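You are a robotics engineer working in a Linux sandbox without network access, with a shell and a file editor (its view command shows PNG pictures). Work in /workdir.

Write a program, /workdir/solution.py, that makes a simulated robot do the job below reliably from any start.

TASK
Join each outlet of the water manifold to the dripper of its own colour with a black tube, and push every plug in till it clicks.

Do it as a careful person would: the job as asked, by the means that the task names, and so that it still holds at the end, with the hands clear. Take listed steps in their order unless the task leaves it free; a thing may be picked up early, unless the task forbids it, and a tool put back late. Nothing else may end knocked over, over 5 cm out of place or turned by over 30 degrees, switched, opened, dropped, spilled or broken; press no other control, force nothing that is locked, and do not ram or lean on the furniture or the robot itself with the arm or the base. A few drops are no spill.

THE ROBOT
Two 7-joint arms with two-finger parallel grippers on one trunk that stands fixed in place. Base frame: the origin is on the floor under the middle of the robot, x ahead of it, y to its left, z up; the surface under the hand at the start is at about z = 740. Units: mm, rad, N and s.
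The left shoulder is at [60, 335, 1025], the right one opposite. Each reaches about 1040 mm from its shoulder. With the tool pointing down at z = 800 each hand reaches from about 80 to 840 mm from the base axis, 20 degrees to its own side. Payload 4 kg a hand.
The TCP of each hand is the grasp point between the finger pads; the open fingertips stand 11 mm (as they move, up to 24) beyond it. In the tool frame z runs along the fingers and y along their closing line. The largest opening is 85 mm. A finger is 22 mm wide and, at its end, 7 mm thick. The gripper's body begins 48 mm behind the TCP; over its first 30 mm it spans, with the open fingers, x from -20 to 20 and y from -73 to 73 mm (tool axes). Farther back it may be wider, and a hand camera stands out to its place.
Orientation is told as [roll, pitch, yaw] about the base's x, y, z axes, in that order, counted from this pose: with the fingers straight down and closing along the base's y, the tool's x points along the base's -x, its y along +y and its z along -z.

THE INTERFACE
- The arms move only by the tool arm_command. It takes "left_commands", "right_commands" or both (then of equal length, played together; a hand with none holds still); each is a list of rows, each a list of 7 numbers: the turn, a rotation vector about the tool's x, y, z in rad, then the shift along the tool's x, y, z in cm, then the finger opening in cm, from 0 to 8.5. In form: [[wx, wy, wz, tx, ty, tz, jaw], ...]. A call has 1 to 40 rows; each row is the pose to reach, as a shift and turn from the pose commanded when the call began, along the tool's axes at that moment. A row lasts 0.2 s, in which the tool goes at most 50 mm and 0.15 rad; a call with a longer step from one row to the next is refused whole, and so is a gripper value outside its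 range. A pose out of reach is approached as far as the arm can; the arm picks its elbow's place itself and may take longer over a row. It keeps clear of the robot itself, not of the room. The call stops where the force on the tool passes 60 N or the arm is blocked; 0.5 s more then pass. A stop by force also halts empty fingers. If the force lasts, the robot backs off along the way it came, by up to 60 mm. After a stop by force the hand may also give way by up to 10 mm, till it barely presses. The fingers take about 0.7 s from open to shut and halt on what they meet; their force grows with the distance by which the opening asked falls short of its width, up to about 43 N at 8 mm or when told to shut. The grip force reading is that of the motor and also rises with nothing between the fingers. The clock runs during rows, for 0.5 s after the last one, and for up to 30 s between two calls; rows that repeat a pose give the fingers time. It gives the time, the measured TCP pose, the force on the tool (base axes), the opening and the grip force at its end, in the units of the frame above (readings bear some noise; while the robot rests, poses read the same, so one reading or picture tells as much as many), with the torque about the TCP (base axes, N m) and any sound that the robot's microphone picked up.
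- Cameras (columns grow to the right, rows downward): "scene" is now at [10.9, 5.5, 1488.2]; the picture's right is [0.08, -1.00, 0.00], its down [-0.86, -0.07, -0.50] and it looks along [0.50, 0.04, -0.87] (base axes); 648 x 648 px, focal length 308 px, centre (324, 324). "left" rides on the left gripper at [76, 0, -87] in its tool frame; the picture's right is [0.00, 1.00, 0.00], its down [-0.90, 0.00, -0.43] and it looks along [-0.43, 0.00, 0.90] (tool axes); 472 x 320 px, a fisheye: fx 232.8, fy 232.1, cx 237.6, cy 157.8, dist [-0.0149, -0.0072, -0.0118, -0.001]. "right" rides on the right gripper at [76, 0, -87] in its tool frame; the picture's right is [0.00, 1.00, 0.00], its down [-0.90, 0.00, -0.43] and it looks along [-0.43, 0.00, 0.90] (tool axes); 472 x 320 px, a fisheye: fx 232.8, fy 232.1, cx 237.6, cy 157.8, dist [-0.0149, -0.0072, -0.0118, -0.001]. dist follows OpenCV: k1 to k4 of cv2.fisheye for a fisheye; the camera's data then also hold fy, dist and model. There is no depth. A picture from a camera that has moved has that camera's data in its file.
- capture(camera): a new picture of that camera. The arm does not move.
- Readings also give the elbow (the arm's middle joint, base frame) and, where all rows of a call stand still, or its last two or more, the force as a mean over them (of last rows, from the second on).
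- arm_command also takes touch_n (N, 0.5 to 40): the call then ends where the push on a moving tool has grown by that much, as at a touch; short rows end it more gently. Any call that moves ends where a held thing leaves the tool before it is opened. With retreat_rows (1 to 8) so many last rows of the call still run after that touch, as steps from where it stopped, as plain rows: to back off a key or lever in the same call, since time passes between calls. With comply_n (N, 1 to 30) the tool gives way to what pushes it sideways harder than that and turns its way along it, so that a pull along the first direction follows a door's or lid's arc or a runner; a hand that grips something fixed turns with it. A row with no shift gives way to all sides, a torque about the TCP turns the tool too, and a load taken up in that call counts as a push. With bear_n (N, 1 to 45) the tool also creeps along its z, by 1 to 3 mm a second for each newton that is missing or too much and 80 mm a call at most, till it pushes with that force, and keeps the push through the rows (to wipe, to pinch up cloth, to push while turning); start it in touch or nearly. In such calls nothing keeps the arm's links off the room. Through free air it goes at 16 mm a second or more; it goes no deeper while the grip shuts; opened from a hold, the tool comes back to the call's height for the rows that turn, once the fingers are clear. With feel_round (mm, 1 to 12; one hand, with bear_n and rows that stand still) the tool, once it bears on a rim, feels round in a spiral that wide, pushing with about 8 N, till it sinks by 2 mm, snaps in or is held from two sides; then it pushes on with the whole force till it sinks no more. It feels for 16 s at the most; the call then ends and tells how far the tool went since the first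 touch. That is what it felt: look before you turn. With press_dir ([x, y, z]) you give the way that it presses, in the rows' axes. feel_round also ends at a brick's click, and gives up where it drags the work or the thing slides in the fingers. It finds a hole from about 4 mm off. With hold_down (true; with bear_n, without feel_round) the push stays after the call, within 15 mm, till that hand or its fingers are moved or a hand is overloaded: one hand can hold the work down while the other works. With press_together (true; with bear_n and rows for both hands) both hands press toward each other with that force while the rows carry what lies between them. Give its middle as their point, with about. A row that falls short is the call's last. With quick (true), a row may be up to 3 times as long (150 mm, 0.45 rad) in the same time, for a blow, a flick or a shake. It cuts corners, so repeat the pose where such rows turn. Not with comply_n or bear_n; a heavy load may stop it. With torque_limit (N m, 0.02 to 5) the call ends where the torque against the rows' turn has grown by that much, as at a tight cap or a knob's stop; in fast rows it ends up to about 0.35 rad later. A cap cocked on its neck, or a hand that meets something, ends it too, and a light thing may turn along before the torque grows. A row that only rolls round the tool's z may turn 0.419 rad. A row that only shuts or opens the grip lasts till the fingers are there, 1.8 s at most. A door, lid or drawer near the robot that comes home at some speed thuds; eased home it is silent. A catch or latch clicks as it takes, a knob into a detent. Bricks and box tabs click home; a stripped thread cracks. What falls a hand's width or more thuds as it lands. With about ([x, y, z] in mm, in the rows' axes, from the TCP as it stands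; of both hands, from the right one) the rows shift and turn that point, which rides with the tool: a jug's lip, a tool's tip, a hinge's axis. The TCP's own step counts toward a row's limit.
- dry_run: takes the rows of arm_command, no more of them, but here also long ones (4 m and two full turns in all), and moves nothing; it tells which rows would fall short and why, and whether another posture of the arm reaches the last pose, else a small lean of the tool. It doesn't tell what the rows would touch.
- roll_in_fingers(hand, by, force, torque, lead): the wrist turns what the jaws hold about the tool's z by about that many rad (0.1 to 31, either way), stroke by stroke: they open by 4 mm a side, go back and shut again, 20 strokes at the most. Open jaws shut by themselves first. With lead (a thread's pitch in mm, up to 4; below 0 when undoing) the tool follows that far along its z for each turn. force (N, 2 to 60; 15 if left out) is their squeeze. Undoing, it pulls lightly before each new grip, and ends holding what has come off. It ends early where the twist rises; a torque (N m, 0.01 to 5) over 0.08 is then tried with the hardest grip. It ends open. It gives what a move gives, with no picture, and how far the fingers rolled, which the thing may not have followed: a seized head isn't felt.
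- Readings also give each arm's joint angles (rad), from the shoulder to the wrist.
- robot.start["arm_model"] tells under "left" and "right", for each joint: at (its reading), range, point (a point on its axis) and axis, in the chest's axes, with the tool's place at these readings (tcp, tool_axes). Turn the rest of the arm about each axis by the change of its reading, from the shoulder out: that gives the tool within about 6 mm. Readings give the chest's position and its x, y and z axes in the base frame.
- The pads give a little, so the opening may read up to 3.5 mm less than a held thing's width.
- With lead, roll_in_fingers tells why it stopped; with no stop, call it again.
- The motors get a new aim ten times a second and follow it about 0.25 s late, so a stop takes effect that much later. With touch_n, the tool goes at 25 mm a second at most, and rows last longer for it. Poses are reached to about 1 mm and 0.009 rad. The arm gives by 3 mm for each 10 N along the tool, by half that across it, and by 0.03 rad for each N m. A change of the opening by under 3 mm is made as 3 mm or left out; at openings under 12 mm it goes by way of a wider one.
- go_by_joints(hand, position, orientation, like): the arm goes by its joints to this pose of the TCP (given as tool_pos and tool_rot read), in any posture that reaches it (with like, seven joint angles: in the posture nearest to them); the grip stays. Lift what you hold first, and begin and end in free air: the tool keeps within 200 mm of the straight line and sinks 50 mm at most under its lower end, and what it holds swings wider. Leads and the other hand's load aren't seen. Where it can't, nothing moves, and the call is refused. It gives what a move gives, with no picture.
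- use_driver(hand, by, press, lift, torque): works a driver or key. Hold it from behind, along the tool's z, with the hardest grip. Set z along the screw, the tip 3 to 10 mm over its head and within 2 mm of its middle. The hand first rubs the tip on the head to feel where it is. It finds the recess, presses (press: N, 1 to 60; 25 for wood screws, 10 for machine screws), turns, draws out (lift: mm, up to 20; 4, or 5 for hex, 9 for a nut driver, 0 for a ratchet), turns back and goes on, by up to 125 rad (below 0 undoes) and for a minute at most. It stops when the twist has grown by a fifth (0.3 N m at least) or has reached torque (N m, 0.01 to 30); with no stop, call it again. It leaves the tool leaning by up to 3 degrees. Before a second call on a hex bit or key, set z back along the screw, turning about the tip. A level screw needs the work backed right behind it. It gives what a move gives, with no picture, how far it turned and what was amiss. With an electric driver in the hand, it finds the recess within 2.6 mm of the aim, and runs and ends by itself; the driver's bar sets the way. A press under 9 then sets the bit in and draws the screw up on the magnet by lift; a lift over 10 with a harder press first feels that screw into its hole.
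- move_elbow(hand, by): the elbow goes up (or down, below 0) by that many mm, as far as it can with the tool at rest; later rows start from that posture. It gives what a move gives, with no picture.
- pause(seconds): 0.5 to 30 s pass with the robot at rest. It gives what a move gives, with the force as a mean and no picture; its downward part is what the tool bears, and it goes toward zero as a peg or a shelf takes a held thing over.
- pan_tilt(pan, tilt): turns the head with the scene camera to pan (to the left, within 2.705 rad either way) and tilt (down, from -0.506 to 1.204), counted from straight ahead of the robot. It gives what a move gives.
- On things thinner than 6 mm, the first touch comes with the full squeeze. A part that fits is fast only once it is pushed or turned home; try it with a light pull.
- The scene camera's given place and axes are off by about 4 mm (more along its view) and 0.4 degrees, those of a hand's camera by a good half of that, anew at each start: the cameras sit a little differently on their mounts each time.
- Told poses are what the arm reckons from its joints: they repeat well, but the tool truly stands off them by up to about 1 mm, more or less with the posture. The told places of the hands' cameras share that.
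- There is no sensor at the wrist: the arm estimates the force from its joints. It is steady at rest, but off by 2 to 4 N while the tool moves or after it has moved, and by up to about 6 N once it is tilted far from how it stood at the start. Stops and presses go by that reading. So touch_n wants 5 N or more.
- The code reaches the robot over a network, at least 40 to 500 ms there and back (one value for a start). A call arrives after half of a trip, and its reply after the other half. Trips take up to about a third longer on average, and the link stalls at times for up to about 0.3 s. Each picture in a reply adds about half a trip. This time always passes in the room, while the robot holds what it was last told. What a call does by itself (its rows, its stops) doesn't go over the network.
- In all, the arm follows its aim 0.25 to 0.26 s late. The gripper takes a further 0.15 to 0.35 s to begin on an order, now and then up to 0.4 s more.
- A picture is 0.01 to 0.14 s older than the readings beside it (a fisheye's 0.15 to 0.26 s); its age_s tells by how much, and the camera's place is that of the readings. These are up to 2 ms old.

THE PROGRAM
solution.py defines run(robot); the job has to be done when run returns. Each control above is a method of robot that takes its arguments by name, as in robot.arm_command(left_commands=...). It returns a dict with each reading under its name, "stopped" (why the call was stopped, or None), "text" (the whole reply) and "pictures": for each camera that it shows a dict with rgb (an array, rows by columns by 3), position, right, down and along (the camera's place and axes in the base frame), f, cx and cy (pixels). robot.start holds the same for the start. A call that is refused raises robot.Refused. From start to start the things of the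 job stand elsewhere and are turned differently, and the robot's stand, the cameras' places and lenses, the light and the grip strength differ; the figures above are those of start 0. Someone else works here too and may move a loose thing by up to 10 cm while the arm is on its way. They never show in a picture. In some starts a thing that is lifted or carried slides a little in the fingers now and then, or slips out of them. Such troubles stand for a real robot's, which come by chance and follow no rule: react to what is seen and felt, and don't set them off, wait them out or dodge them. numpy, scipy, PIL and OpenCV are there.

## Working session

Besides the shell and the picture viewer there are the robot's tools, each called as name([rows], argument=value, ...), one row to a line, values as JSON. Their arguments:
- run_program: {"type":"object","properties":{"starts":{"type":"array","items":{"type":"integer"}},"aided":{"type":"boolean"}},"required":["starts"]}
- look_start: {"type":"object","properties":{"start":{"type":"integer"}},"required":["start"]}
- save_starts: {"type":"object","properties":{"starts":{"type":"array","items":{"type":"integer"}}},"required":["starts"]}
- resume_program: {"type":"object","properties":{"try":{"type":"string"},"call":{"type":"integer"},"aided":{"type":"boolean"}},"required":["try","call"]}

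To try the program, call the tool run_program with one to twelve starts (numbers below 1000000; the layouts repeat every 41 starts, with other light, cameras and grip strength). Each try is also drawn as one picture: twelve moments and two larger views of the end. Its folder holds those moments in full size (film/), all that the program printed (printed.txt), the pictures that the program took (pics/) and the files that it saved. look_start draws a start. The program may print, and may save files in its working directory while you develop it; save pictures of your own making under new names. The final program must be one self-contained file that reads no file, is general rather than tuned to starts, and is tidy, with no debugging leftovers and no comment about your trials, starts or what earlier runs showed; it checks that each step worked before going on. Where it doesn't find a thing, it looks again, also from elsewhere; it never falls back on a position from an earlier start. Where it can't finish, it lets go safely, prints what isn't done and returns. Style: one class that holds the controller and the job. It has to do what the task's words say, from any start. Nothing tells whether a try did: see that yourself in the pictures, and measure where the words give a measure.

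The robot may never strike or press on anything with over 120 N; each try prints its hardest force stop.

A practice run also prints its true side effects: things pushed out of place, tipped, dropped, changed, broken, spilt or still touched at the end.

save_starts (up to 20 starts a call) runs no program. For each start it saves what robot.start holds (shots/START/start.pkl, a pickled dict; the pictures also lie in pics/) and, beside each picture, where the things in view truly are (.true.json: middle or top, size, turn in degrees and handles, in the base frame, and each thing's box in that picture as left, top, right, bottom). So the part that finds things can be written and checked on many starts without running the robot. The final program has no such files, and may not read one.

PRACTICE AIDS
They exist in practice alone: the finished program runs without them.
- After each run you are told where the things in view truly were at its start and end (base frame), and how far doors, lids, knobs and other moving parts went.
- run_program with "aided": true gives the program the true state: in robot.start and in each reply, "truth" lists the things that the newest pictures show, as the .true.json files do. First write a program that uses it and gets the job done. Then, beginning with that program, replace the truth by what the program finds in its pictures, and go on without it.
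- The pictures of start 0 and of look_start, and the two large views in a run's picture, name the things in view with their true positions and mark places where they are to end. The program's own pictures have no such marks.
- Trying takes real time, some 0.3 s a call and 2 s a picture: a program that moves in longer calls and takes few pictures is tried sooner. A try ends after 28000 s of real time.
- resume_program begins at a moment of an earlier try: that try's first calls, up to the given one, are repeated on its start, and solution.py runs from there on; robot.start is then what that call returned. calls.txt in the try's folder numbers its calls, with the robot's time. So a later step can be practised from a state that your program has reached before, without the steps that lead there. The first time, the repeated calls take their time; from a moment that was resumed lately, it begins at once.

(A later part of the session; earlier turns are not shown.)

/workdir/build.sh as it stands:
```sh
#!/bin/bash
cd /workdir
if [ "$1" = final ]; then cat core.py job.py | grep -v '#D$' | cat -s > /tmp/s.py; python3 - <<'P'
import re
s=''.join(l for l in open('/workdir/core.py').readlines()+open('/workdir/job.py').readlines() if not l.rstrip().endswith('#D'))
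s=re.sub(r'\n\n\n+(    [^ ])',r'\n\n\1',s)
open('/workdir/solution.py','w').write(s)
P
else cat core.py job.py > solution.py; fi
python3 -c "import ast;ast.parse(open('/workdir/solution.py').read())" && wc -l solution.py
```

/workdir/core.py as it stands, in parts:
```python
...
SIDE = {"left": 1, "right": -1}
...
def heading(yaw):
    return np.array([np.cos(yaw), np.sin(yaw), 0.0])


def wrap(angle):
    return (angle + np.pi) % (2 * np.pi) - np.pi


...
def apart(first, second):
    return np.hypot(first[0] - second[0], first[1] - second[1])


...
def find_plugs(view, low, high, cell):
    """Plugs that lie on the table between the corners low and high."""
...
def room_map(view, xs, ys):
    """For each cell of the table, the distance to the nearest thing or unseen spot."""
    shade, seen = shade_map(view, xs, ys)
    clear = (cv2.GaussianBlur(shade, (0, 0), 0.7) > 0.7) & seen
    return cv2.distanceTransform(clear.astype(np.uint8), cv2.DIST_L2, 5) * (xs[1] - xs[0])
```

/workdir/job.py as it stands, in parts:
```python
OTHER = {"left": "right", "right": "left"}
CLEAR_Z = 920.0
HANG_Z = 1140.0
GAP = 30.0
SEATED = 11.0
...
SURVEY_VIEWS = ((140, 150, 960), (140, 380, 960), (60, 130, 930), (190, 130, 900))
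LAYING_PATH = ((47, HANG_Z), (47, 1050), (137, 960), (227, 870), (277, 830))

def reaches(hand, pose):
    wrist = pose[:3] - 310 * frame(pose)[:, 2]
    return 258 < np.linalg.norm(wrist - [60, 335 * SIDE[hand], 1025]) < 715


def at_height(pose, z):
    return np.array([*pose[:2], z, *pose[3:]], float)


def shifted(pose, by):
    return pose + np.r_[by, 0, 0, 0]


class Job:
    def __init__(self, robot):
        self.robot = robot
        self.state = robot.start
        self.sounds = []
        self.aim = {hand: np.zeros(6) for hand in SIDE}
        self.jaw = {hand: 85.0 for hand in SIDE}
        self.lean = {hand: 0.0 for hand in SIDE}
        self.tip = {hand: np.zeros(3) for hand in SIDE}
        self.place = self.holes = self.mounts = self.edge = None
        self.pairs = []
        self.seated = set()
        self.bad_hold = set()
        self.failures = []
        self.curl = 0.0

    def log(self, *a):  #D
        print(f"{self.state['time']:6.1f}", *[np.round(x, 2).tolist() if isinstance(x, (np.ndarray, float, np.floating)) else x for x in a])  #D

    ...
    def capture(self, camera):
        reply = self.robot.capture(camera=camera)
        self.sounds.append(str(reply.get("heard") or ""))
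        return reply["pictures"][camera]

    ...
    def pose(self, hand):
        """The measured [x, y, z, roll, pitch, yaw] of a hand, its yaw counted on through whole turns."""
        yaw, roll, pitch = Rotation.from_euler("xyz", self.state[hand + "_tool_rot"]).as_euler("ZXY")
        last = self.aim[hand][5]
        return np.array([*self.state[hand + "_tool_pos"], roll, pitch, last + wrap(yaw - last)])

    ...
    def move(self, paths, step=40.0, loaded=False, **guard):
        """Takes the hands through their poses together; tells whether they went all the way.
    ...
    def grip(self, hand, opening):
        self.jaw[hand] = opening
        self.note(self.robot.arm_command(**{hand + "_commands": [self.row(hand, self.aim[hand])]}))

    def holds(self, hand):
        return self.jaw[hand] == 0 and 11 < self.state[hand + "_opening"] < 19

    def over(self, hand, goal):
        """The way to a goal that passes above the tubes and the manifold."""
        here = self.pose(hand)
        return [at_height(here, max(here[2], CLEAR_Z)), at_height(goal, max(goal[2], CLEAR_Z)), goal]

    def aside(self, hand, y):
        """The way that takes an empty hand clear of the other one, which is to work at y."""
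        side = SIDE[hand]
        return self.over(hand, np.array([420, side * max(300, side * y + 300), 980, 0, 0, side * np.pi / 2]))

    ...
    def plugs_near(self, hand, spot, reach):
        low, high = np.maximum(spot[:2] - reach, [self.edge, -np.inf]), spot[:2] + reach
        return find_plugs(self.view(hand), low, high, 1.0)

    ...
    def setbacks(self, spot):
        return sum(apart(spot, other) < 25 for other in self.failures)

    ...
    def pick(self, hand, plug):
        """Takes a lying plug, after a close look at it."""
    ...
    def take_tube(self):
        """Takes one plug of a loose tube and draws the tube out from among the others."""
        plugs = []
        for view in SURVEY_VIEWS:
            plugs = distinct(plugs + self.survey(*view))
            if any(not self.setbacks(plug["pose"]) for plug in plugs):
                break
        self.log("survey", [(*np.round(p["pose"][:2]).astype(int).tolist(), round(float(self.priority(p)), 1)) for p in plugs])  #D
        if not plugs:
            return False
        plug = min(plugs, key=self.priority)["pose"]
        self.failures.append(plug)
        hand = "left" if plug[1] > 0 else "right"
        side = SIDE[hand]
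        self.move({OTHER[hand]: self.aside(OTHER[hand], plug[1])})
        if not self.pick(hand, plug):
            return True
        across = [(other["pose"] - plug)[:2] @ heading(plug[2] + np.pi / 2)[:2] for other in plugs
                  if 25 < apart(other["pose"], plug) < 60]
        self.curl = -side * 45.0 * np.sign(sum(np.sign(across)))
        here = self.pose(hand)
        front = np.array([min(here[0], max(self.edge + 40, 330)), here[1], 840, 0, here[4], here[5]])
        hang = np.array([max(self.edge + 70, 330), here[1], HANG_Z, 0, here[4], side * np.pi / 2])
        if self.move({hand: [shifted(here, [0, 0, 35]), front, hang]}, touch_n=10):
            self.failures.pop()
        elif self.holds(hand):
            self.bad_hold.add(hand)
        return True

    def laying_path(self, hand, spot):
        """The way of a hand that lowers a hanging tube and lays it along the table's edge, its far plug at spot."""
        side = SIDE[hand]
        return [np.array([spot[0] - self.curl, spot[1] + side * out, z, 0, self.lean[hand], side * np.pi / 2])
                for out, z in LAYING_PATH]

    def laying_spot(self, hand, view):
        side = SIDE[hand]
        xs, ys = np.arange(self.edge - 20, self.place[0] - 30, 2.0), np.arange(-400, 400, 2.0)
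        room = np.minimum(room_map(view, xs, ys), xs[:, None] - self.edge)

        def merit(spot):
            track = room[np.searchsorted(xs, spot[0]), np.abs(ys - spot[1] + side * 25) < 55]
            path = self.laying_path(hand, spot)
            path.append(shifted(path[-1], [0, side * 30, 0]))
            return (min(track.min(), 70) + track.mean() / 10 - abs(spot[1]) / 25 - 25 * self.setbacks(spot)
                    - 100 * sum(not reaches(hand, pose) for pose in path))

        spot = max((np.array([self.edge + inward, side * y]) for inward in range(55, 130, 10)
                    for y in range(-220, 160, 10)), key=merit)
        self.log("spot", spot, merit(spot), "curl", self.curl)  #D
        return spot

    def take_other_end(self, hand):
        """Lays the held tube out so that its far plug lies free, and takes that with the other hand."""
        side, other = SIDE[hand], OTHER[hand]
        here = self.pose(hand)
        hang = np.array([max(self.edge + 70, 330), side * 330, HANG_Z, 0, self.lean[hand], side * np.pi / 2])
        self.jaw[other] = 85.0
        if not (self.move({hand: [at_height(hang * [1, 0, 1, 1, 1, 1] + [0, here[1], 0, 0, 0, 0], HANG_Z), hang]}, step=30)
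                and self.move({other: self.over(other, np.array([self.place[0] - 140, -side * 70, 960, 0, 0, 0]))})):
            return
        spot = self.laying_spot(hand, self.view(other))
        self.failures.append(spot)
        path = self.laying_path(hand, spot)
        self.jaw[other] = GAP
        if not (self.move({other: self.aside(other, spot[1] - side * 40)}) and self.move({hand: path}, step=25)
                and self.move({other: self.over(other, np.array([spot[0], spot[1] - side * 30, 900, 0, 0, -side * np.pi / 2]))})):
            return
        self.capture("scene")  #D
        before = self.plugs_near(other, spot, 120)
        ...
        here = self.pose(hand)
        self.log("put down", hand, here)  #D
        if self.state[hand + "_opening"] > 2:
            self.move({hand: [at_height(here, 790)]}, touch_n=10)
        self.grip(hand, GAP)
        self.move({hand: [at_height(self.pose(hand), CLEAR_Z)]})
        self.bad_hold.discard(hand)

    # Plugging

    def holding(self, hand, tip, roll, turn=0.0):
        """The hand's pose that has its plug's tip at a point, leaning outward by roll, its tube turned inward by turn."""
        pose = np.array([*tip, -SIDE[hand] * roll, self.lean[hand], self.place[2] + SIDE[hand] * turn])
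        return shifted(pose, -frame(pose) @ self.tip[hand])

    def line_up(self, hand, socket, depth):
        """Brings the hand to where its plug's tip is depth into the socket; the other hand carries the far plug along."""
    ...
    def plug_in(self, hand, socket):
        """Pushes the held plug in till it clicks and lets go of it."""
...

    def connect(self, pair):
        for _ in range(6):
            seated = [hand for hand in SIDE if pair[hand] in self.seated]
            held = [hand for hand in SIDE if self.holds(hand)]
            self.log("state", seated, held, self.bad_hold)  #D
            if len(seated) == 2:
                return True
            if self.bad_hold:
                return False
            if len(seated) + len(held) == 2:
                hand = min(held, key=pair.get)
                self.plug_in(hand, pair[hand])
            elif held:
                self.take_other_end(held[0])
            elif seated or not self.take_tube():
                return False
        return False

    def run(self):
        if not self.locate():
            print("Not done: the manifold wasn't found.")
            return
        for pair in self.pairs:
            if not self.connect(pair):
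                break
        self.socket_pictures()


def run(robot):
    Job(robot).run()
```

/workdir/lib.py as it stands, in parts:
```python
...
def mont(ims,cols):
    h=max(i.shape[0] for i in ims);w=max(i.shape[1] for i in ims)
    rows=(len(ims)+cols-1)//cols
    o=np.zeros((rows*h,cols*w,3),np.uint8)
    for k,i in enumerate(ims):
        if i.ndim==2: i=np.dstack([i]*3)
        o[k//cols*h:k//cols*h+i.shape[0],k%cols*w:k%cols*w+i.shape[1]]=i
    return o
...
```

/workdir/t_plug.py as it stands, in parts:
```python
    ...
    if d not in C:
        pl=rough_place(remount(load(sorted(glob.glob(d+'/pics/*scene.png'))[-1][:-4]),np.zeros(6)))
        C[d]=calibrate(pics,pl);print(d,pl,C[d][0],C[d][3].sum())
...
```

```bash
cd /workdir && cat > mt.py <<'EOF'
import sys,glob
from lib import *
d=glob.glob(f'runs/{sys.argv[1]}*')[0]
ims=[]
if sys.argv[2]=='scene':
    fs=sorted(glob.glob(d+'/pics/*scene.png'))[2:]
    if len(sys.argv)>3: fs=[f for f in fs if int(sys.argv[3])<=int(f.split('/')[-1].split('_')[0])<=int(sys.argv[4])]
    for f in fs:
        im=cv2.resize(cv2.imread(f)[170:400,140:520],None,fx=1.6,fy=1.6,interpolation=cv2.INTER_CUBIC);cv2.putText(im,f.split('/')[-1][:-4],(3,14),0,.5,(0,255,255));ims.append(im)
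    cols=3
else:
    fs=sorted(glob.glob(d+'/pics/*t.png'),key=lambda f:int(f.split('/')[-1].split('_')[0]))
    N=[]
    for a in sys.argv[2:]:
        N+=list(range(int(a.split('-')[0]),int(a.split('-')[-1])+1))
    for f in fs:
        if int(f.split('/')[-1].split('_')[0]) in N:
            im=cv2.imread(f);cv2.putText(im,f.split('/')[-1][:-4],(3,14),0,.5,(0,255,255));ims.append(im)
    cols=min(4,len(ims))
cv2.imwrite('v/m.png',mont(ims,cols))
EOF
ls runs/012_start0/pics | grep png | tr '\n' ' '; python3 mt.py 012_start0 scene; cp v/m.png v/m1.png; python3 mt.py 012_start0 20-80
```

```text
000_left.png 000_right.png 000_scene.png 003_scene.png 005_left.png 006_right.png 008_left.png 009_right.png 012_left.png 013_right.png 016_left.png 017_right.png 023_left.png 033_right.png 040_scene.png 041_right.png 043_right.png 047_right.png 055_scene.png 056_right.png 058_right.png 062_right.png 069_scene.png 070_right.png 072_right.png 076_right.png 082_scene.png 083_right.png 085_right.png 089_right.png 095_scene.png 096_right.png 098_right.png 100_left.png 101_right.png 103_left.png 104_right.png 107_left.png 108_right.png 
```

View /workdir/v/m1.png

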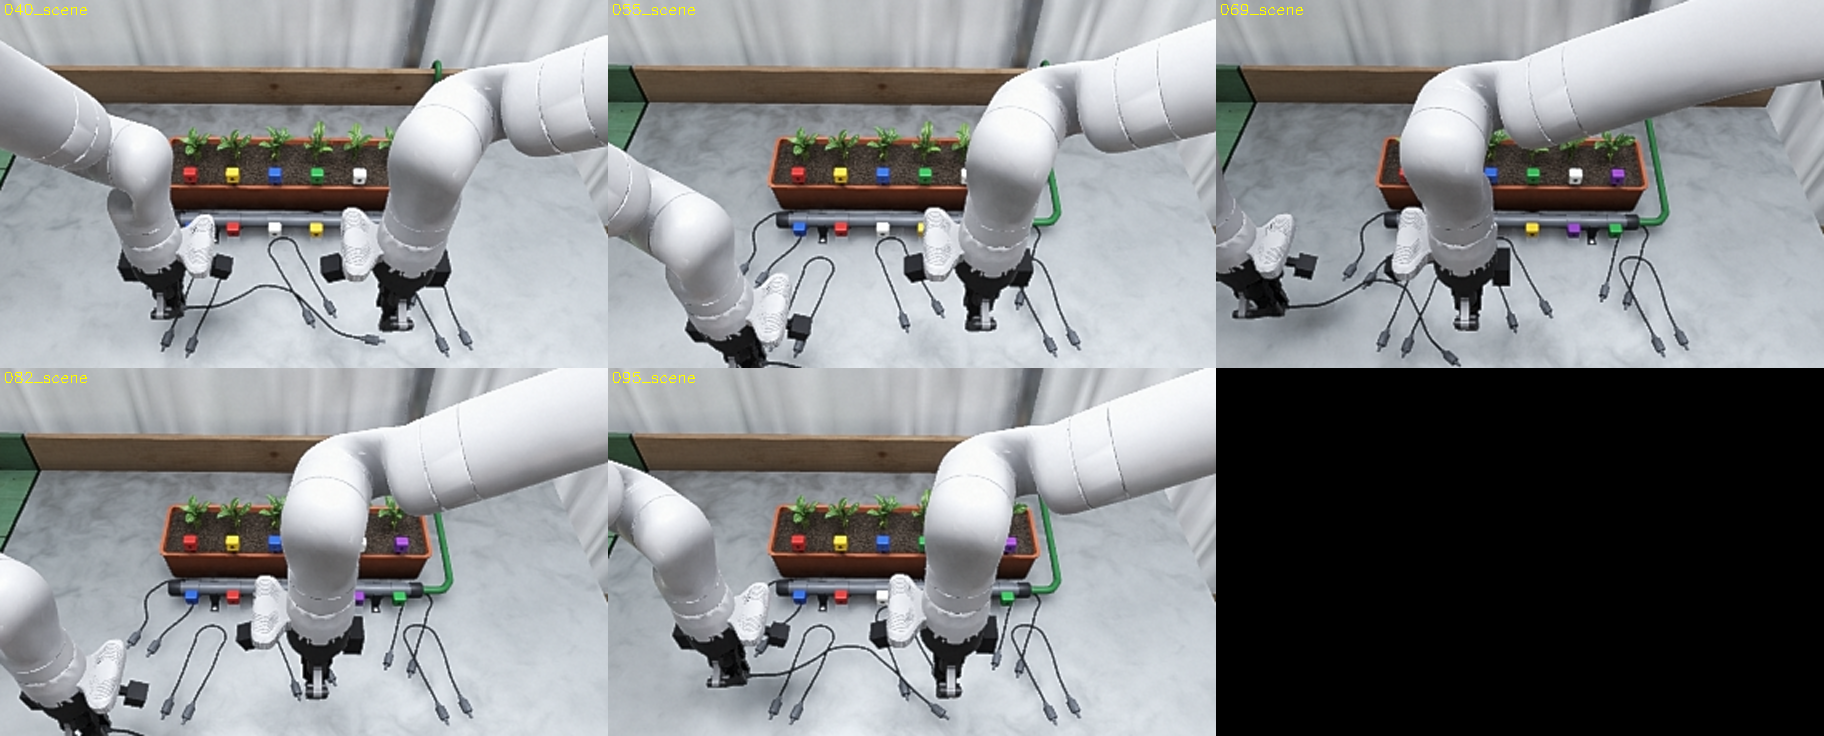

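View /workdir/v/m.png

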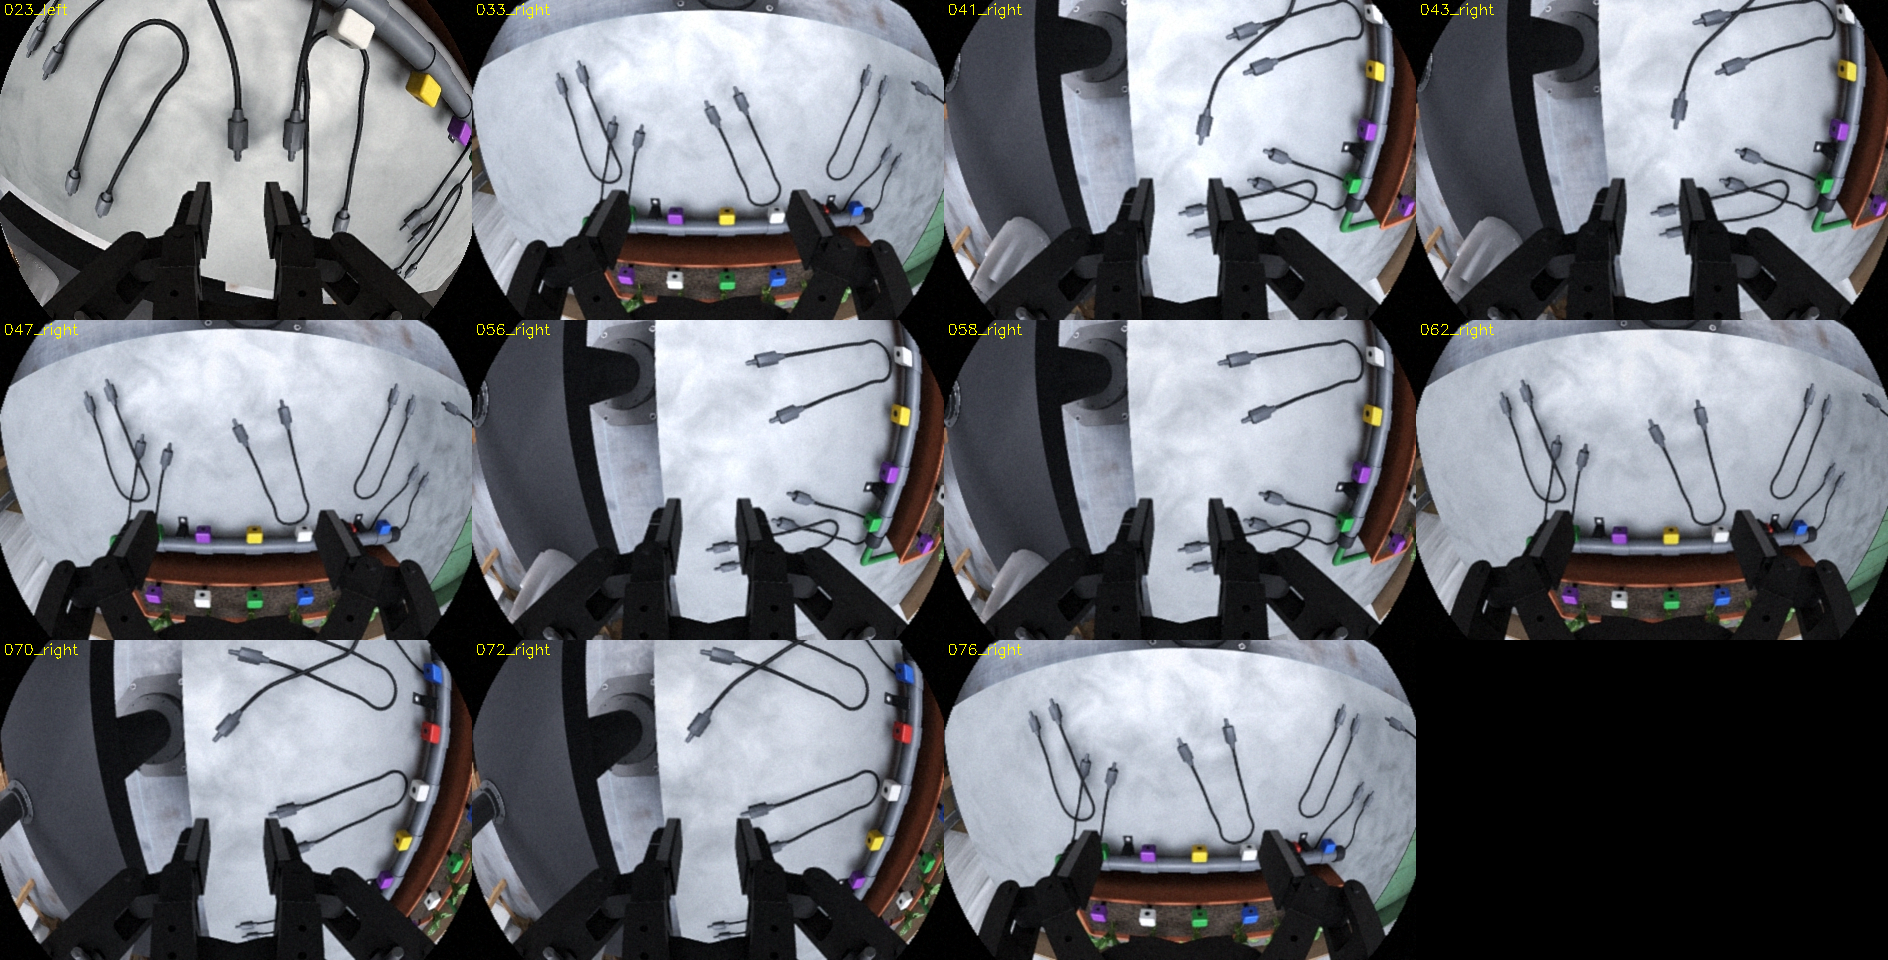

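```bash
cd /workdir && python3 - <<'EOF'
s=open('job.py').read()
a=s.index('    def laying_path(self'); b=s.index('    # Plugging')
s=s[:a]+'''    def laying_path(self, hand, spot):
        """The way of a hand that lowers a hanging tube and lays it along the table's edge, its far plug at spot."""
        side, x = SIDE[hand], max(spot[0] - self.curl, self.edge + 45)
        return [np.array([x, spot[1] + side * out, z, 0, self.lean[hand], side * np.pi / 2]) for out, z in LAYING_PATH]

    def laying_spot(self, hand, view):
        side = SIDE[hand]
        xs, ys = np.arange(self.edge - 20, self.place[0] - 30, 2.0), np.arange(-400, 400, 2.0)
        room = np.minimum(room_map(view, xs, ys), xs[:, None] - self.edge)

        def merit(spot):
            track = room[np.searchsorted(xs, spot[0]), np.abs(ys - spot[1] + side * 15) < 50]
            return (min(track.min(), 70) + track.mean() / 10 - abs(spot[1]) / 25 - 25 * self.setbacks(spot)
                    - 100 * sum(not reaches(hand, pose) for pose in self.laying_path(hand, spot)))

        spot = max((np.array([self.edge + inward, side * y]) for inward in range(55, 130, 10)
                    for y in range(-220, 160, 10)), key=merit)
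        self.log("spot", spot, merit(spot), "curl", self.curl)  #D
        return spot

    def take_other_end(self, hand):
        """Lays the held tube out so that its far plug lies free, and takes that with the other hand."""
        side, other = SIDE[hand], OTHER[hand]
        x = max(self.edge + 70, 330)
        hang = [[x, y, HANG_Z, 0, self.lean[hand], side * np.pi / 2] for y in (side * max(side * self.pose(hand)[1], 0), side * 330)]
        self.jaw[other] = 85.0
        if not (self.move({hand: hang}, step=30)
                and self.move({other: self.over(other, np.array([self.place[0] - 140, -side * 70, 960, 0, 0, 0]))})):
            return
        view = self.view(other)
        spot = self.laying_spot(hand, view)
        before = find_plugs(view, (self.edge, spot[1] - 130), spot + 130, 1.25)
        self.failures.append(spot)
        path = self.laying_path(hand, spot)
        self.jaw[other] = GAP
        if not (self.move({other: self.aside(other, spot[1] - side * 40)}) and self.move({hand: path}, step=25)
                and self.move({other: self.over(other, np.array([*spot, 900, 0, 0, -side * np.pi / 2]))})):
            return

        def doubt(plug):
            x, y, yaw = plug["pose"]
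            lay_there = any(apart(old["pose"], (x, y)) < 6 and abs(wrap(old["pose"][2] - yaw)) < 0.2 for old in before)
            return abs(apart((x, y), path[-1]) - LAYING_PATH[-1][0]) / 50 + abs(wrap(yaw + side * np.pi / 2)) + 3 * lay_there

        self.capture("scene")  #D
        plugs = self.plugs_near(other, spot, 120)
        self.log("landed", [(np.round(p["pose"], 2).tolist(), p["crowd"], round(float(doubt(p)), 1)) for p in plugs])  #D
        plug = min(plugs, key=doubt, default=None)
        if plug is None or doubt(plug) > 2.2:
            self.curl = -45.0 if self.curl > -45 else 0.0
            return
        self.curl = plug["pose"][0] - path[-1][0]
        self.layings += 1
        if plug["crowd"] < 50 * self.layings and self.pick(other, plug["pose"]):
            if self.joined(hand):
                self.failures.pop()
            else:
                self.bad_hold.add(other)

    def joined(self, hand):
        """Tells whether both hands have the same tube, by drawing it gently taut."""
        side, other = SIDE[hand], OTHER[hand]
        fixed = at_height(self.pose(hand), CLEAR_Z)
        slack, near, far = ([fixed[0], fixed[1] - side * span, CLEAR_Z, 0, self.lean[other], -side * np.pi / 2]
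                            for span in (270, 320, 420))
        if not self.move({hand: [fixed], other: [shifted(self.pose(other), [0, 0, 40]), near]}):
            return False
        taut = not self.move({other: [far]}, step=4, touch_n=6)
        self.log("  taut", taut, abs(self.pose(other)[1] - self.pose(hand)[1]), self.state[other + "_wrist_force"], self.state[hand + "_wrist_force"])  #D
        self.move({other: [slack]})
        return taut

    def put_down(self, hand):
        """Lowers what the hand has to the table, in front of the fitted tubes, and lets it go."""
        self.log("put down", hand, self.pose(hand), self.state[hand + "_opening"])  #D
        if self.state[hand + "_opening"] > 2:
            if self.holds(OTHER[hand]):
                self.move({each: [np.r_[self.edge + 110, self.pose(each)[1:]]] for each in SIDE})
            here = self.pose(hand)
            self.move({hand: [np.r_[max(here[0], self.edge + 110), here[1], 785, 0, here[4:]]]}, touch_n=10)
        self.grip(hand, GAP)
        self.move({hand: [at_height(self.pose(hand), CLEAR_Z)]})
        self.bad_hold.discard(hand)

'''+s[b:]
a=s.index('    def connect(self'); b=s.index('    def run(self)')
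s=s[:a]+'''    def unplug(self, hand, socket):
        """Takes a seated plug out again, to get at a tube whose other plug was lost."""
        self.log("unplug", hand, socket)  #D
        self.jaw[hand], self.lean[hand], self.tip[hand] = GAP, 0.0, np.array([-25.5, 0, 18.7])
        if self.line_up(hand, socket, SEATED):
            self.grip(hand, 0)
        if self.holds(hand):
            self.move({hand: [shifted(self.aim[hand], -45 * heading(self.place[2]))]}, step=3, loaded=True)
        if self.holds(hand) and np.linalg.norm((self.pose(hand) - self.aim[hand])[:3]) < 8:
            self.seated.discard(socket)
        else:
            self.grip(hand, GAP)
        self.move({hand: [at_height(self.pose(hand), CLEAR_Z)]})

    def connect(self, pair):
        """Joins two sockets, {hand: socket}; each round does the next step from how things stand."""
        for _ in range(14):
            seated = [hand for hand in SIDE if pair[hand] in self.seated]
            held = [hand for hand in SIDE if self.holds(hand) and hand not in self.bad_hold]
            spoilt = [hand for hand in SIDE if self.jaw[hand] == 0 and hand not in held]
            self.log("state", seated, held, spoilt)  #D
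            if len(seated) == 2:
                return True
            if len(seated) + len(held) == 2:
                hand = min(held, key=pair.get)
                self.plug_in(hand, pair[hand])
            elif spoilt and not (seated and self.holds(spoilt[0])):
                self.put_down(spoilt[0])
            elif seated:
                self.unplug(seated[0], pair[seated[0]])
            elif held:
                self.take_other_end(held[0])
            elif not self.take_tube():
                return False
        return False

'''+s[b:]
s=s.replace("(227, 870), (277, 830))","(227, 870), (277, 830), (305, 830))")
s=s.replace("        self.curl = 0.0\n","        self.curl = 0.0\n        self.layings = 0\n",1)
s=s.replace("self.curl = -side * 45.0 * np.sign(sum(np.sign(across)))","self.curl, self.layings = -side * 35.0 * np.sign(sum(np.sign(across))), 0")
open('job.py','w').write(s)
EOF
./build.sh
```

```text
757 solution.py
```

run_program(starts=[0,14,6,9])

```text
start 0: the program ran to its end; ended at 875 s after 377 calls; force stops 0; side effects: drip tube b is still touched; picture: runs/013_start0/film.png
truly, at the start (base frame, mm): drip tube middle [572.0, 233.0, 743.0]; tube plug middle [489.0, 284.0, 747.0], turned -114.0 degrees; tube plug middle [472.0, 246.0, 747.0], turned -114.0 degrees; drip tube middle [452.0, 159.0, 743.0]; tube plug middle [357.0, 204.0, 747.0], turned -104.0 degrees; tube plug middle [347.0, 163.0, 747.0], turned -104.0 degrees; drip tube middle [557.0, 89.0, 774.0]; tube plug middle [464.0, 65.0, 747.0], turned -68.0 degrees; tube plug middle [479.0, 27.0, 747.0], turned -68.0 degrees; drip tube middle [501.0, -2.0, 743.0]; tube plug middle [399.0, -28.0, 747.0], turned -64.0 degrees; tube plug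 middle [417.0, -65.0, 747.0], turned -64.0 degrees; drip tube middle [540.0, -223.0, 743.0]; tube plug middle [450.0, -168.0, 747.0], turned -110.0 degrees; tube plug middle [436.0, -207.0, 747.0], turned -110.0 degrees; drip tube middle [455.0, -240.0, 750.0]
truly, at the end (base frame, mm): drip tube middle [491.0, -12.0, 823.0]; tube plug middle [469.0, 152.0, 754.0], turned 174.0 degrees; tube plug middle [492.0, -176.0, 884.0], turned 25.0 degrees; drip tube middle [490.0, -185.0, 796.0]; tube plug middle [615.0, -195.0, 844.0], turned 90.0 degrees; tube plug middle [545.0, -119.0, 774.0], turned 90.0 degrees; drip tube middle [502.0, 172.0, 778.0]; tube plug middle [615.0, 185.0, 844.0], turned 88.0 degrees; tube plug middle [545.0, 109.0, 774.0], turned 89.0 degrees; drip tube middle [499.0, 50.0, 785.0]; tube plug middle [615.0, 109.0, 844.0], turned 90.0 degrees; tube plug middle [545.0, -43.0, 774.0], turned 90.0 degrees; drip tube middle [493.0, -100.0, 789.0]; tube plug middle [545.0, -195.0, 774.0], turned 90.0 degrees; tube plug middle [615.0, -43.0, 844.0], turned 90.0 degrees; drip tube middle [490.0, -62.0, 800.0]
, 9.48, 4.19] []
 674.3 state [] ['left'] []
 682.8 spot [365.99, 30.0] 77.22 curl -51.08
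 699.6 landed [([388.87, 25.84, 4.3], 0.0, 0.5)]
 703.2 pick right [388.87, 25.84, 4.3] [[-0.76, -1.69, 0.04]]
 707.9   grasp [0.71, -0.22, 0.2, 0.0, 0.0, -0.0] 14.8 [1.3, 0.2, 0.8]
 714.3   short right [417.97, -70.5, 920.12, 0.0, 0.0, -1.57] [-0.97, 25.5, 0.98, 0.0, -0.0, 0.0] stopped in row 18 (right hand): the force on the tool changed by as much as was asked; the commanded pose now lies on the row's line, as far along as the tool got [-1.3, 2.7, -0.2] [0.159, 0.614, -0.812, 1.646, 0.49, 1.096, 0.466]
 714.3   taut True 375.4 [-1.3, 2.7, -0.2] [0.9, -1.9, -2.7]
 715.7 state [] ['left', 'right'] []
 715.7 line up left (0, 0) [521.02, 188.56, 792.93, -0.2, 0.0, 0.0]
 726.8 heard snap
 726.8   push 24 [19.18, 0.34, -0.43, 0.01, 0.02, -0.01] [-25.3, 2.6, 2.6] 14.8
 731.4 state ['left'] ['right'] []
 735.4 line up right (1, 2) [591.39, 32.99, 863.7, 0.0, 0.0, 0.0]
 744.4   push 24 [16.41, 0.21, 0.5, -0.02, 0.03, 0.01] [-32.6, -12.3, 7.4] 14.8
 746.0   push 34 [17.01, 0.41, 0.4, -0.03, 0.05, 0.02] [-37.4, -6.6, 6.5] 14.8
 765.3   feel [17.31, 0.01, 0.8, -0.01, 0.07, -0.0] [-2.4, -0.5, -0.6] stopped in row 2 (right hand): it sank and bears again, or is held from two sides; the commanded pose is now the measured one
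 769.2 state ['left'] [] ['right']
 769.2 unplug left (0, 0)
 769.2 line up left (0, 0) [540.19, 188.63, 793.13, -0.2, 0.0, 0.0]
 782.6 heard pop
 786.7 state ['left'] [] ['right']
 786.7 unplug left (0, 0)
 786.7 line up left (0, 0) [540.19, 188.63, 793.13, -0.2, 0.0, 0.0]
 796.5 state ['left'] [] ['right']
 796.5 unplug left (0, 0)
 796.5 line up left (0, 0) [540.19, 188.63, 793.13, -0.2, 0.0, 0.0]
 806.6 state ['left'] [] ['right']
 806.6 unplug left (0, 0)
 806.6 line up left (0, 0) [540.19, 188.63, 793.13, -0.2, 0.0, 0.0]
 816.9 state ['left'] [] ['right']
 816.9 unplug left (0, 0)
 816.9 line up left (0, 0) [540.19, 188.63, 793.13, -0.2, 0.0, 0.0]
 826.9 state ['left'] [] ['right']
 826.9 unplug left (0, 0)
 826.9 line up left (0, 0) [540.19, 188.63, 793.13, -0.2, 0.0, 0.0]
 837.0 state ['left'] [] ['right']
 837.0 unplug left (0, 0)
 837.0 line up left (0, 0) [540.19, 188.63, 793.13, -0.2, 0.0, 0.0]
 846.8 state ['left'] [] ['right']
 846.8 unplug left (0, 0)
 846.8 line up left (0, 0) [540.19, 188.63, 793.13, -0.2, 0.0, 0.0]
 856.5 state ['left'] [] ['right']
 856.5 unplug left (0, 0)
 856.5 line up left (0, 0) [540.19, 188.63, 793.13, -0.2, 0.0, 0.0]

start 14: the program ran to its end; ended at 581 s after 253 calls; force stops 0; side effects: drip tube a is still touched; drip tube b is still touched; picture: runs/013_start14/film.png
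truly, at the start (base frame, mm): drip tube middle [648.0, 484.0, 743.0]; tube plug middle [548.0, 452.0, 747.0], turned -61.0 degrees; tube plug middle [569.0, 415.0, 747.0], turned -61.0 degrees; drip tube middle [564.0, 260.0, 743.0]; tube plug middle [458.0, 265.0, 747.0], turned -81.0 degrees; tube plug middle [465.0, 224.0, 747.0], turned -81.0 degrees; drip tube middle [670.0, 169.0, 743.0]; tube plug middle [570.0, 190.0, 747.0], turned -77.0 degrees; tube plug middle [579.0, 149.0, 747.0], turned -77.0 degrees; drip tube middle [667.0, 44.0, 743.0]; tube plug middle [575.0, 91.0, 747.0], turned -105.0 degrees; tube plug middle [564.0, 51.0, 747.0], turned -105.0 degrees; drip tube middle [633.0, -67.0, 745.0]; tube plug middle [553.0, -69.0, 747.0], turned -85.0 degrees; tube plug middle [557.0, -110.0, 747.0], turned -85.0 degrees; drip tube middle [576.0, -265.0, 743.0]
truly, at the end (base frame, mm): drip tube middle [648.0, 484.0, 743.0]; tube plug middle [548.0, 452.0, 747.0], turned -61.0 degrees; tube plug middle [569.0, 415.0, 747.0], turned -61.0 degrees; drip tube middle [564.0, 260.0, 743.0]; tube plug middle [458.0, 265.0, 747.0], turned -81.0 degrees; tube plug middle [465.0, 224.0, 747.0], turned -81.0 degrees; drip tube middle [599.0, 94.0, 867.0]; tube plug middle [593.0, 265.0, 882.0], turned 160.0 degrees; tube plug middle [593.0, -78.0, 884.0], turned 22.0 degrees; drip tube middle [594.0, 37.0, 789.0]; tube plug middle [715.0, -19.0, 844.0], turned 90.0 degrees; tube plug middle [645.0, 133.0, 774.0], turned 91.0 degrees; drip tube middle [597.0, -78.0, 796.0]; tube plug middle [715.0, -95.0, 844.0], turned 90.0 degrees; tube plug middle [645.0, -19.0, 774.0], turned 91.0 degrees; drip tube middle [576.0, -265.0, 743.0]

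 398.5 put down right [598.5, 81.4, 918.0, 0.36, -0.0, -0.3] 14.8
 408.9 state [] ['left'] []
 415.5 spot [466.05, 0.0] 78.37 curl -55.22
 431.8 landed [([502.98, -20.27, 4.8], 0.0, 0.5)]
 434.9 pick right [502.98, -20.27, 4.8] [[-0.98, -0.61, -0.01]]
 439.8   grasp [0.19, -0.41, -0.5, -0.0, -0.0, -0.0] 15.7 [-1.2, 1.5, 1.9]
 446.1   short right [521.39, -98.75, 920.17, 0.0, 0.0, -1.57] [-0.89, 23.75, -0.07, 0.0, 0.0, 0.0] stopped in row 19 (right hand): the force on the tool changed by as much as was asked; the commanded pose now lies on the row's line, as far along as the tool got [0.6, 4.6, -0.5] [0.257, 0.661, -0.428, 1.398, 0.281, 1.14, 0.848]
 446.1   taut True 376.8 [0.6, 4.6, -0.5] [-0.5, -1.2, -0.4]
 447.5 state [] ['left', 'right'] []
 447.5 line up left (0, 0) [621.48, 288.75, 793.13, -0.2, 0.0, 0.0]
 458.4   push 24 [18.52, 0.05, -1.13, 0.0, 0.03, -0.01] [-26.9, 3.9, 5.1] 14.8
 460.0 heard snap
 460.0   push 34 [21.22, -0.05, -1.53, 0.01, 0.05, -0.01] [-31.4, 2.0, 7.2] 14.8
 464.7 state ['left'] ['right'] []
 468.7 line up right (1, 2) [691.97, 121.06, 858.48, 0.72, 0.0, 0.0]
 477.3   push 24 [18.53, 2.04, -3.48, -0.01, 0.03, 0.01] [-21.7, -10.0, -0.6] 15.1
 478.9   push 34 [19.03, 2.24, -3.18, -0.02, 0.05, 0.0] [-33.2, -7.0, 2.8] 14.8
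 488.7   feel [18.33, 1.94, -2.28, -0.01, 0.11, -0.04] [0.7, -0.6, -0.9] stopped in row 2 (right hand): it sank and bears again, or is held from two sides; the commanded pose is now the measured one
 492.5 state ['left'] [] ['right']
 492.5 unplug left (0, 0)
 492.5 line up left (0, 0) [640.48, 288.76, 793.13, -0.2, 0.0, 0.0]
 508.2 state ['left'] [] ['right']
 508.2 unplug left (0, 0)
 508.2 line up left (0, 0) [640.48, 288.76, 793.13, -0.2, 0.0, 0.0]
 518.8 heard pop
 520.4 state [] ['left'] ['right']
 520.4 put down right [598.9, 82.1, 917.2, 0.35, 0.0, -0.3] 14.8
 531.4 state [] ['left'] []
 538.0 spot [466.05, 0.0] 78.38 curl -18.29
 555.1 landed [([480.37, -15.92, 4.75], 0.0, 0.4)]
 558.2 pick right [480.37, -15.92, 4.75] [[-0.01, -0.28, 0.01]]
 562.8   grasp [0.19, 1.1, -0.4, 0.0, 0.0, 0.0] 14.8 [-2.5, 2.2, -0.2]
 569.8   short right [484.86, -102.81, 919.89, -0.0, -0.0, -1.57] [-0.76, 27.61, -0.19, -0.0, 0.0, -0.01] stopped in row 18 (right hand): the force on the tool changed by as much as was asked; the commanded pose now lies on the row's line, as far along as the tool got [-1.9, 5.0, -1.7] [0.262, 0.599, -0.443, 1.518, 0.272, 1.086, 0.801]
 569.8   taut True 377.2 [-1.9, 5.0, -1.7] [0.1, -2.3, -0.3]

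start 6: the program ran to its end; ended at 252 s after 101 calls; force stops 0; side effects: none; picture: runs/013_start6/film.png
truly, at the start (base frame, mm): drip tube middle [474.0, 237.0, 743.0]; tube plug middle [369.0, 248.0, 747.0], turned -85.0 degrees; tube plug middle [373.0, 206.0, 747.0], turned -85.0 degrees; drip tube middle [452.0, 29.0, 743.0]; tube plug middle [366.0, 92.0, 747.0], turned -115.0 degrees; tube plug middle [349.0, 54.0, 747.0], turned -115.0 degrees; drip tube middle [459.0, -73.0, 743.0]; tube plug middle [354.0, -57.0, 747.0], turned -87.0 degrees; tube plug middle [357.0, -99.0, 747.0], turned -87.0 degrees; drip tube middle [492.0, -159.0, 743.0]; tube plug middle [387.0, -155.0, 747.0], turned -80.0 degrees; tube plug middle [394.0, -197.0, 747.0], turned -80.0 degrees; drip tube middle [396.0, -259.0, 743.0]; tube plug middle [291.0, -246.0, 747.0], turned -85.0 degrees; tube plug middle [294.0, -288.0, 747.0], turned -85.0 degrees; drip tube middle [478.0, -443.0, 743.0]
truly, at the end (base frame, mm): drip tube middle [474.0, 237.0, 743.0]; tube plug middle [369.0, 248.0, 747.0], turned -85.0 degrees; tube plug middle [373.0, 206.0, 747.0], turned -85.0 degrees; drip tube middle [374.0, 9.0, 743.0]; tube plug middle [337.0, 113.0, 747.0], turned -146.0 degrees; tube plug middle [271.0, 55.0, 747.0], turned -126.0 degrees; drip tube middle [459.0, -74.0, 743.0]; tube plug middle [354.0, -57.0, 747.0], turned -89.0 degrees; tube plug middle [357.0, -99.0, 747.0], turned -87.0 degrees; drip tube middle [492.0, -159.0, 743.0]; tube plug middle [387.0, -155.0, 747.0], turned -80.0 degrees; tube plug middle [394.0, -197.0, 747.0], turned -80.0 degrees; drip tube middle [396.0, -259.0, 743.0]; tube plug middle [291.0,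 -246.0, 747.0], turned -85.0 degrees; tube plug middle [294.0, -288.0, 747.0], turned -85.0 degrees; drip tube middle [478.0, -443.0, 743.0]
-425, 4.2), (369, 247, 4.1), (373, 205, 4.2)]
 173.6   short right [378.09, -202.44, 921.81, -0.0, 0.0, -2.84] [-8.49, -32.06, 23.19, 0.0, -0.0, 1.71] None [0.0, -0.5, 3.6] [1.089, 1.344, 2.286, 2.058, -0.976, 2.049, -3.065]
 173.6 state [] [] []
 178.0 survey [(291, -247, 3.4), (294, -289, 3.5), (271, 54, 3.3), (354, -57, 5.4), (394, -197, 6.6), (387, -157, 5.6), (389, -386, 3.9), (338, 113, 4.7), (356, -99, 5.7), (374, -425, 4.1), (373, 205, 4.1), (370, 247, 4.1)]
 183.4   short right [420.0, -300.0, 980.0, 0.0, 0.0, -1.57] [-16.9, 14.5, -6.3, -0.0, 0.0, 0.49] None [0.8, -0.1, 2.7] [1.007, 1.152, 2.135, 1.939, -0.942, 1.885, -3.063]
 185.6   short left [258.54, 63.18, 857.13, 0.0, 0.0, 2.52] [100.56, -17.58, 100.07, 0.0, 0.0, -2.39] None [1.0, -1.7, 1.3] [0.485, 0.37, -0.37, 1.735, 0.152, 1.07, 2.103]
 185.6 state [] [] []
 189.2 survey [(292, -247, 3.4), (270, 54, 7.3), (294, -289, 3.6), (387, -156, 5.6), (394, -197, 6.6), (354, -57, 5.5), (356, -98, 5.6), (389, -386, 3.9), (337, 113, 4.7), (374, -425, 4.1), (370, 247, 4.1), (373, 205, 4.1)]
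 199.4   short right [286.48, -248.58, 923.47, 0.0, -0.11, -2.8] [40.82, -5.12, 18.83, 0.0, 0.06, 1.49] None [1.0, 1.1, 1.6] [1.087, 1.391, 2.429, 2.183, -0.848, 2.053, -3.061]
 199.4 state [] [] []
 203.8 survey [(292, -247, 7.4), (270, 55, 7.3), (294, -289, 3.6), (354, -57, 5.5), (387, -156, 5.6), (394, -197, 6.6), (389, -386, 3.9), (337, 113, 4.7), (356, -98, 5.8), (374, -425, 4.2), (369, 247, 4.0), (373, 206, 4.2)]
 213.8   short right [288.88, -286.71, 923.49, 0.0, -0.11, -2.8] [37.72, 14.91, 18.61, 0.0, 0.05, 1.42] None [1.0, 1.3, 2.2] [1.026, 1.396, 2.449, 2.196, -0.833, 2.049, -3.056]
 213.8 state [] [] []
 218.0 survey [(291, -247, 7.4), (270, 55, 7.4), (294, -288, 7.6), (354, -57, 5.4), (393, -197, 6.6), (387, -156, 5.6), (389, -386, 4.0), (338, 113, 4.7), (356, -98, 5.7), (374, -425, 4.2), (370, 248, 4.1), (373, 206, 4.1)]
 228.3   short right [373.3, -360.43, 926.42, 0.0, 0.0, -2.95] [-5.5, 54.43, 16.68, 0.0, 0.0, 1.55] None [-0.2, 1.0, 1.3] [0.866, 1.349, 2.318, 2.103, -0.939, 2.051, -3.063]
 228.3 state [] [] []
 233.0 survey [(292, -247, 7.4), (294, -289, 7.6), (270, 55, 7.3), (387, -156, 5.5), (354, -57, 5.4), (394, -197, 6.6), (389, -386, 7.9), (337, 113, 4.7), (356, -98, 5.7), (374, -425, 4.0), (369, 248, 4.2), (373, 206, 4.2)]
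 243.1   short right [360.61, -393.18, 926.56, 0.0, 0.0, -2.94] [1.29, 68.18, 16.74, 0.0, 0.0, 1.45] None [1.5, 0.7, 1.2] [0.806, 1.353, 2.337, 2.122, -0.92, 2.053, -3.063]

start 9: the program ran to its end; ended at 831 s after 340 calls; force stops 0; side effects: drip tube a is still touched; picture: runs/013_start9/film.png
truly, at the start (base frame, mm): drip tube middle [495.0, 140.0, 743.0]; tube plug middle [419.0, 210.0, 747.0], turned -124.0 degrees; tube plug middle [395.0, 176.0, 747.0], turned -125.0 degrees; drip tube middle [589.0, 70.0, 760.0]; tube plug middle [524.0, 81.0, 747.0], turned -85.0 degrees; tube plug middle [528.0, 39.0, 747.0], turned -85.0 degrees; drip tube middle [609.0, -35.0, 743.0]; tube plug middle [505.0, -10.0, 747.0], turned -83.0 degrees; tube plug middle [510.0, -52.0, 747.0], turned -83.0 degrees; drip tube middle [611.0, -139.0, 743.0]; tube plug middle [507.0, -116.0, 747.0], turned -84.0 degrees; tube plug middle [512.0, -158.0, 747.0], turned -84.0 degrees; drip tube middle [610.0, -344.0, 774.0]; tube plug middle [516.0, -312.0, 747.0], turned -94.0 degrees; tube plug middle [514.0, -354.0, 747.0], turned -94.0 degrees; drip tube middle [483.0, -305.0, 743.0]
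truly, at the end (base frame, mm): drip tube middle [541.0, -288.0, 797.0]; tube plug middle [665.0, -295.0, 844.0], turned 90.0 degrees; tube plug middle [595.0, -219.0, 774.0], turned 91.0 degrees; drip tube middle [500.0, 12.0, 813.0]; tube plug middle [541.0, 65.0, 885.0], turned 146.0 degrees; tube plug middle [446.0, 50.0, 751.0], turned 3.0 degrees; drip tube middle [542.0, 80.0, 795.0]; tube plug middle [595.0, 9.0, 774.0], turned 90.0 degrees; tube plug middle [665.0, 85.0, 844.0], turned 90.0 degrees; drip tube middle [551.0, -44.0, 783.0]; tube plug middle [665.0, 9.0, 844.0], turned 90.0 degrees; tube plug middle [595.0, -143.0, 774.0], turned 90.0 degrees; drip tube middle [551.0, -202.0, 781.0]; tube plug middle [665.0, -143.0, 844.0], turned 90.0 degrees; tube plug middle [595.0, -295.0, 774.0], turned 90.0 degrees; drip tube middle [482.0, -304.0, 743.0]
rl 35.0
 412.7 landed [([525.23, 80.08, 3.24], 0.0, 2.3), ([444.0, 9.08, 5.16], 0.0, 0.5), ([527.93, 38.38, 3.22], 84.0, 4.6)]
 416.2 pick right [444.0, 9.08, 5.16] [[0.65, -0.67, 0.05]]
 420.8   grasp [0.64, 0.31, 0.3, -0.0, 0.01, 0.0] 16.1 [0.8, -0.6, 1.0]
 427.1   short right [389.96, -102.82, 920.04, 0.0, -0.0, -1.57] [-0.06, 26.92, 0.36, -0.0, 0.01, 0.0] stopped in row 18 (right hand): the force on the tool changed by as much as was asked; the commanded pose now lies on the row's line, as far along as the tool got [0.6, 1.7, -0.7] [0.047, 0.559, -0.899, 1.782, 0.494, 1.042, 0.447]
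 427.1   taut True 378.0 [0.6, 1.7, -0.7] [-0.3, -3.0, -0.9]
 428.6 state [] ['left', 'right'] []
 428.6 line up left (0, 4) [571.38, -213.6, 793.31, -0.32, 0.0, -0.0]
 439.7 heard snap
 439.7   push 24 [20.32, -0.7, -0.61, 0.01, 0.02, 0.01] [-17.4, 6.3, 2.2] 14.8
 443.9 state ['left'] ['right'] []
 448.4 line up right (1, 5) [641.18, -295.87, 863.8, 0.0, 0.0, -0.0]
 456.9 heard snap
 456.9   push 24 [20.92, 0.57, -1.4, -0.0, 0.03, 0.0] [-25.5, -2.0, 5.1] 16.1
 460.8 state ['left', 'right'] [] []
 460.8 state [] [] []
 465.3 survey [(385, -344, 3.6), (525, 80, 1.4), (377, -303, 3.7), (529, 38, 4.9), (541, -282, 5.3)]
 479.6 pick left [524.96, 79.79, 3.22] [[-1.86, 0.42, 0.0]]
 484.1   grasp [-0.28, -0.3, 0.1, -0.0, 0.0, 0.0] 14.8 [0.1, -0.1, 0.1]
 504.4 state [] ['left'] []
 510.7 spot [425.01, 0.0] 78.36 curl -35.0
 526.9 landed []
 526.9 state [] ['left'] []
 534.9 spot [425.01, 30.0] 77.05 curl -45.0
 550.8 landed []
 550.8 state [] ['left'] []
 558.8 spot [425.01, -30.0] 77.03 curl 0.0
 575.2 landed []
 575.2 state [] ['left'] []
 583.4 spot [425.01, -60.0] 75.87 curl -45.0
 599.9 landed []
 599.9 state [] ['left'] []
 608.3 spot [415.01, 60.0] 75.2 curl 0.0
 624.2 landed []
 624.2 state [] ['left'] []
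 632.3 spot [425.01, -90.0] 74.78 curl -45.0
 649.0 landed []
 649.0 state [] ['left'] []
 657.5 spot [415.01, 90.0] 73.96 curl 0.0
 673.2 landed []
 673.2 state [] ['left'] []
 681.5 spot [415.01, -120.0] 72.8 curl -45.0
 698.5 landed []
 698.5 state [] ['left'] []
 707.1 spot [415.01, 120.0] 72.8 curl 0.0
 722.7 landed []
 722.7 state [] ['left'] []
 731.1 spot [415.01, 150.0] 71.56 curl -45.0
 746.4 landed []
 746.4 state [] ['left'] []
 755.0 spot [425.01, -150.0] 72.11 curl 0.0
 772.1 landed []
 772.1 state [] ['left'] []
 781.0 spot [395.01, 0.0] 61.6 curl -45.0
 796.7 landed []
 796.7 state [] ['left'] []
 804.3 spot [445.01, -110.0] 62.23 curl 0.0
 821.4 landed []
```

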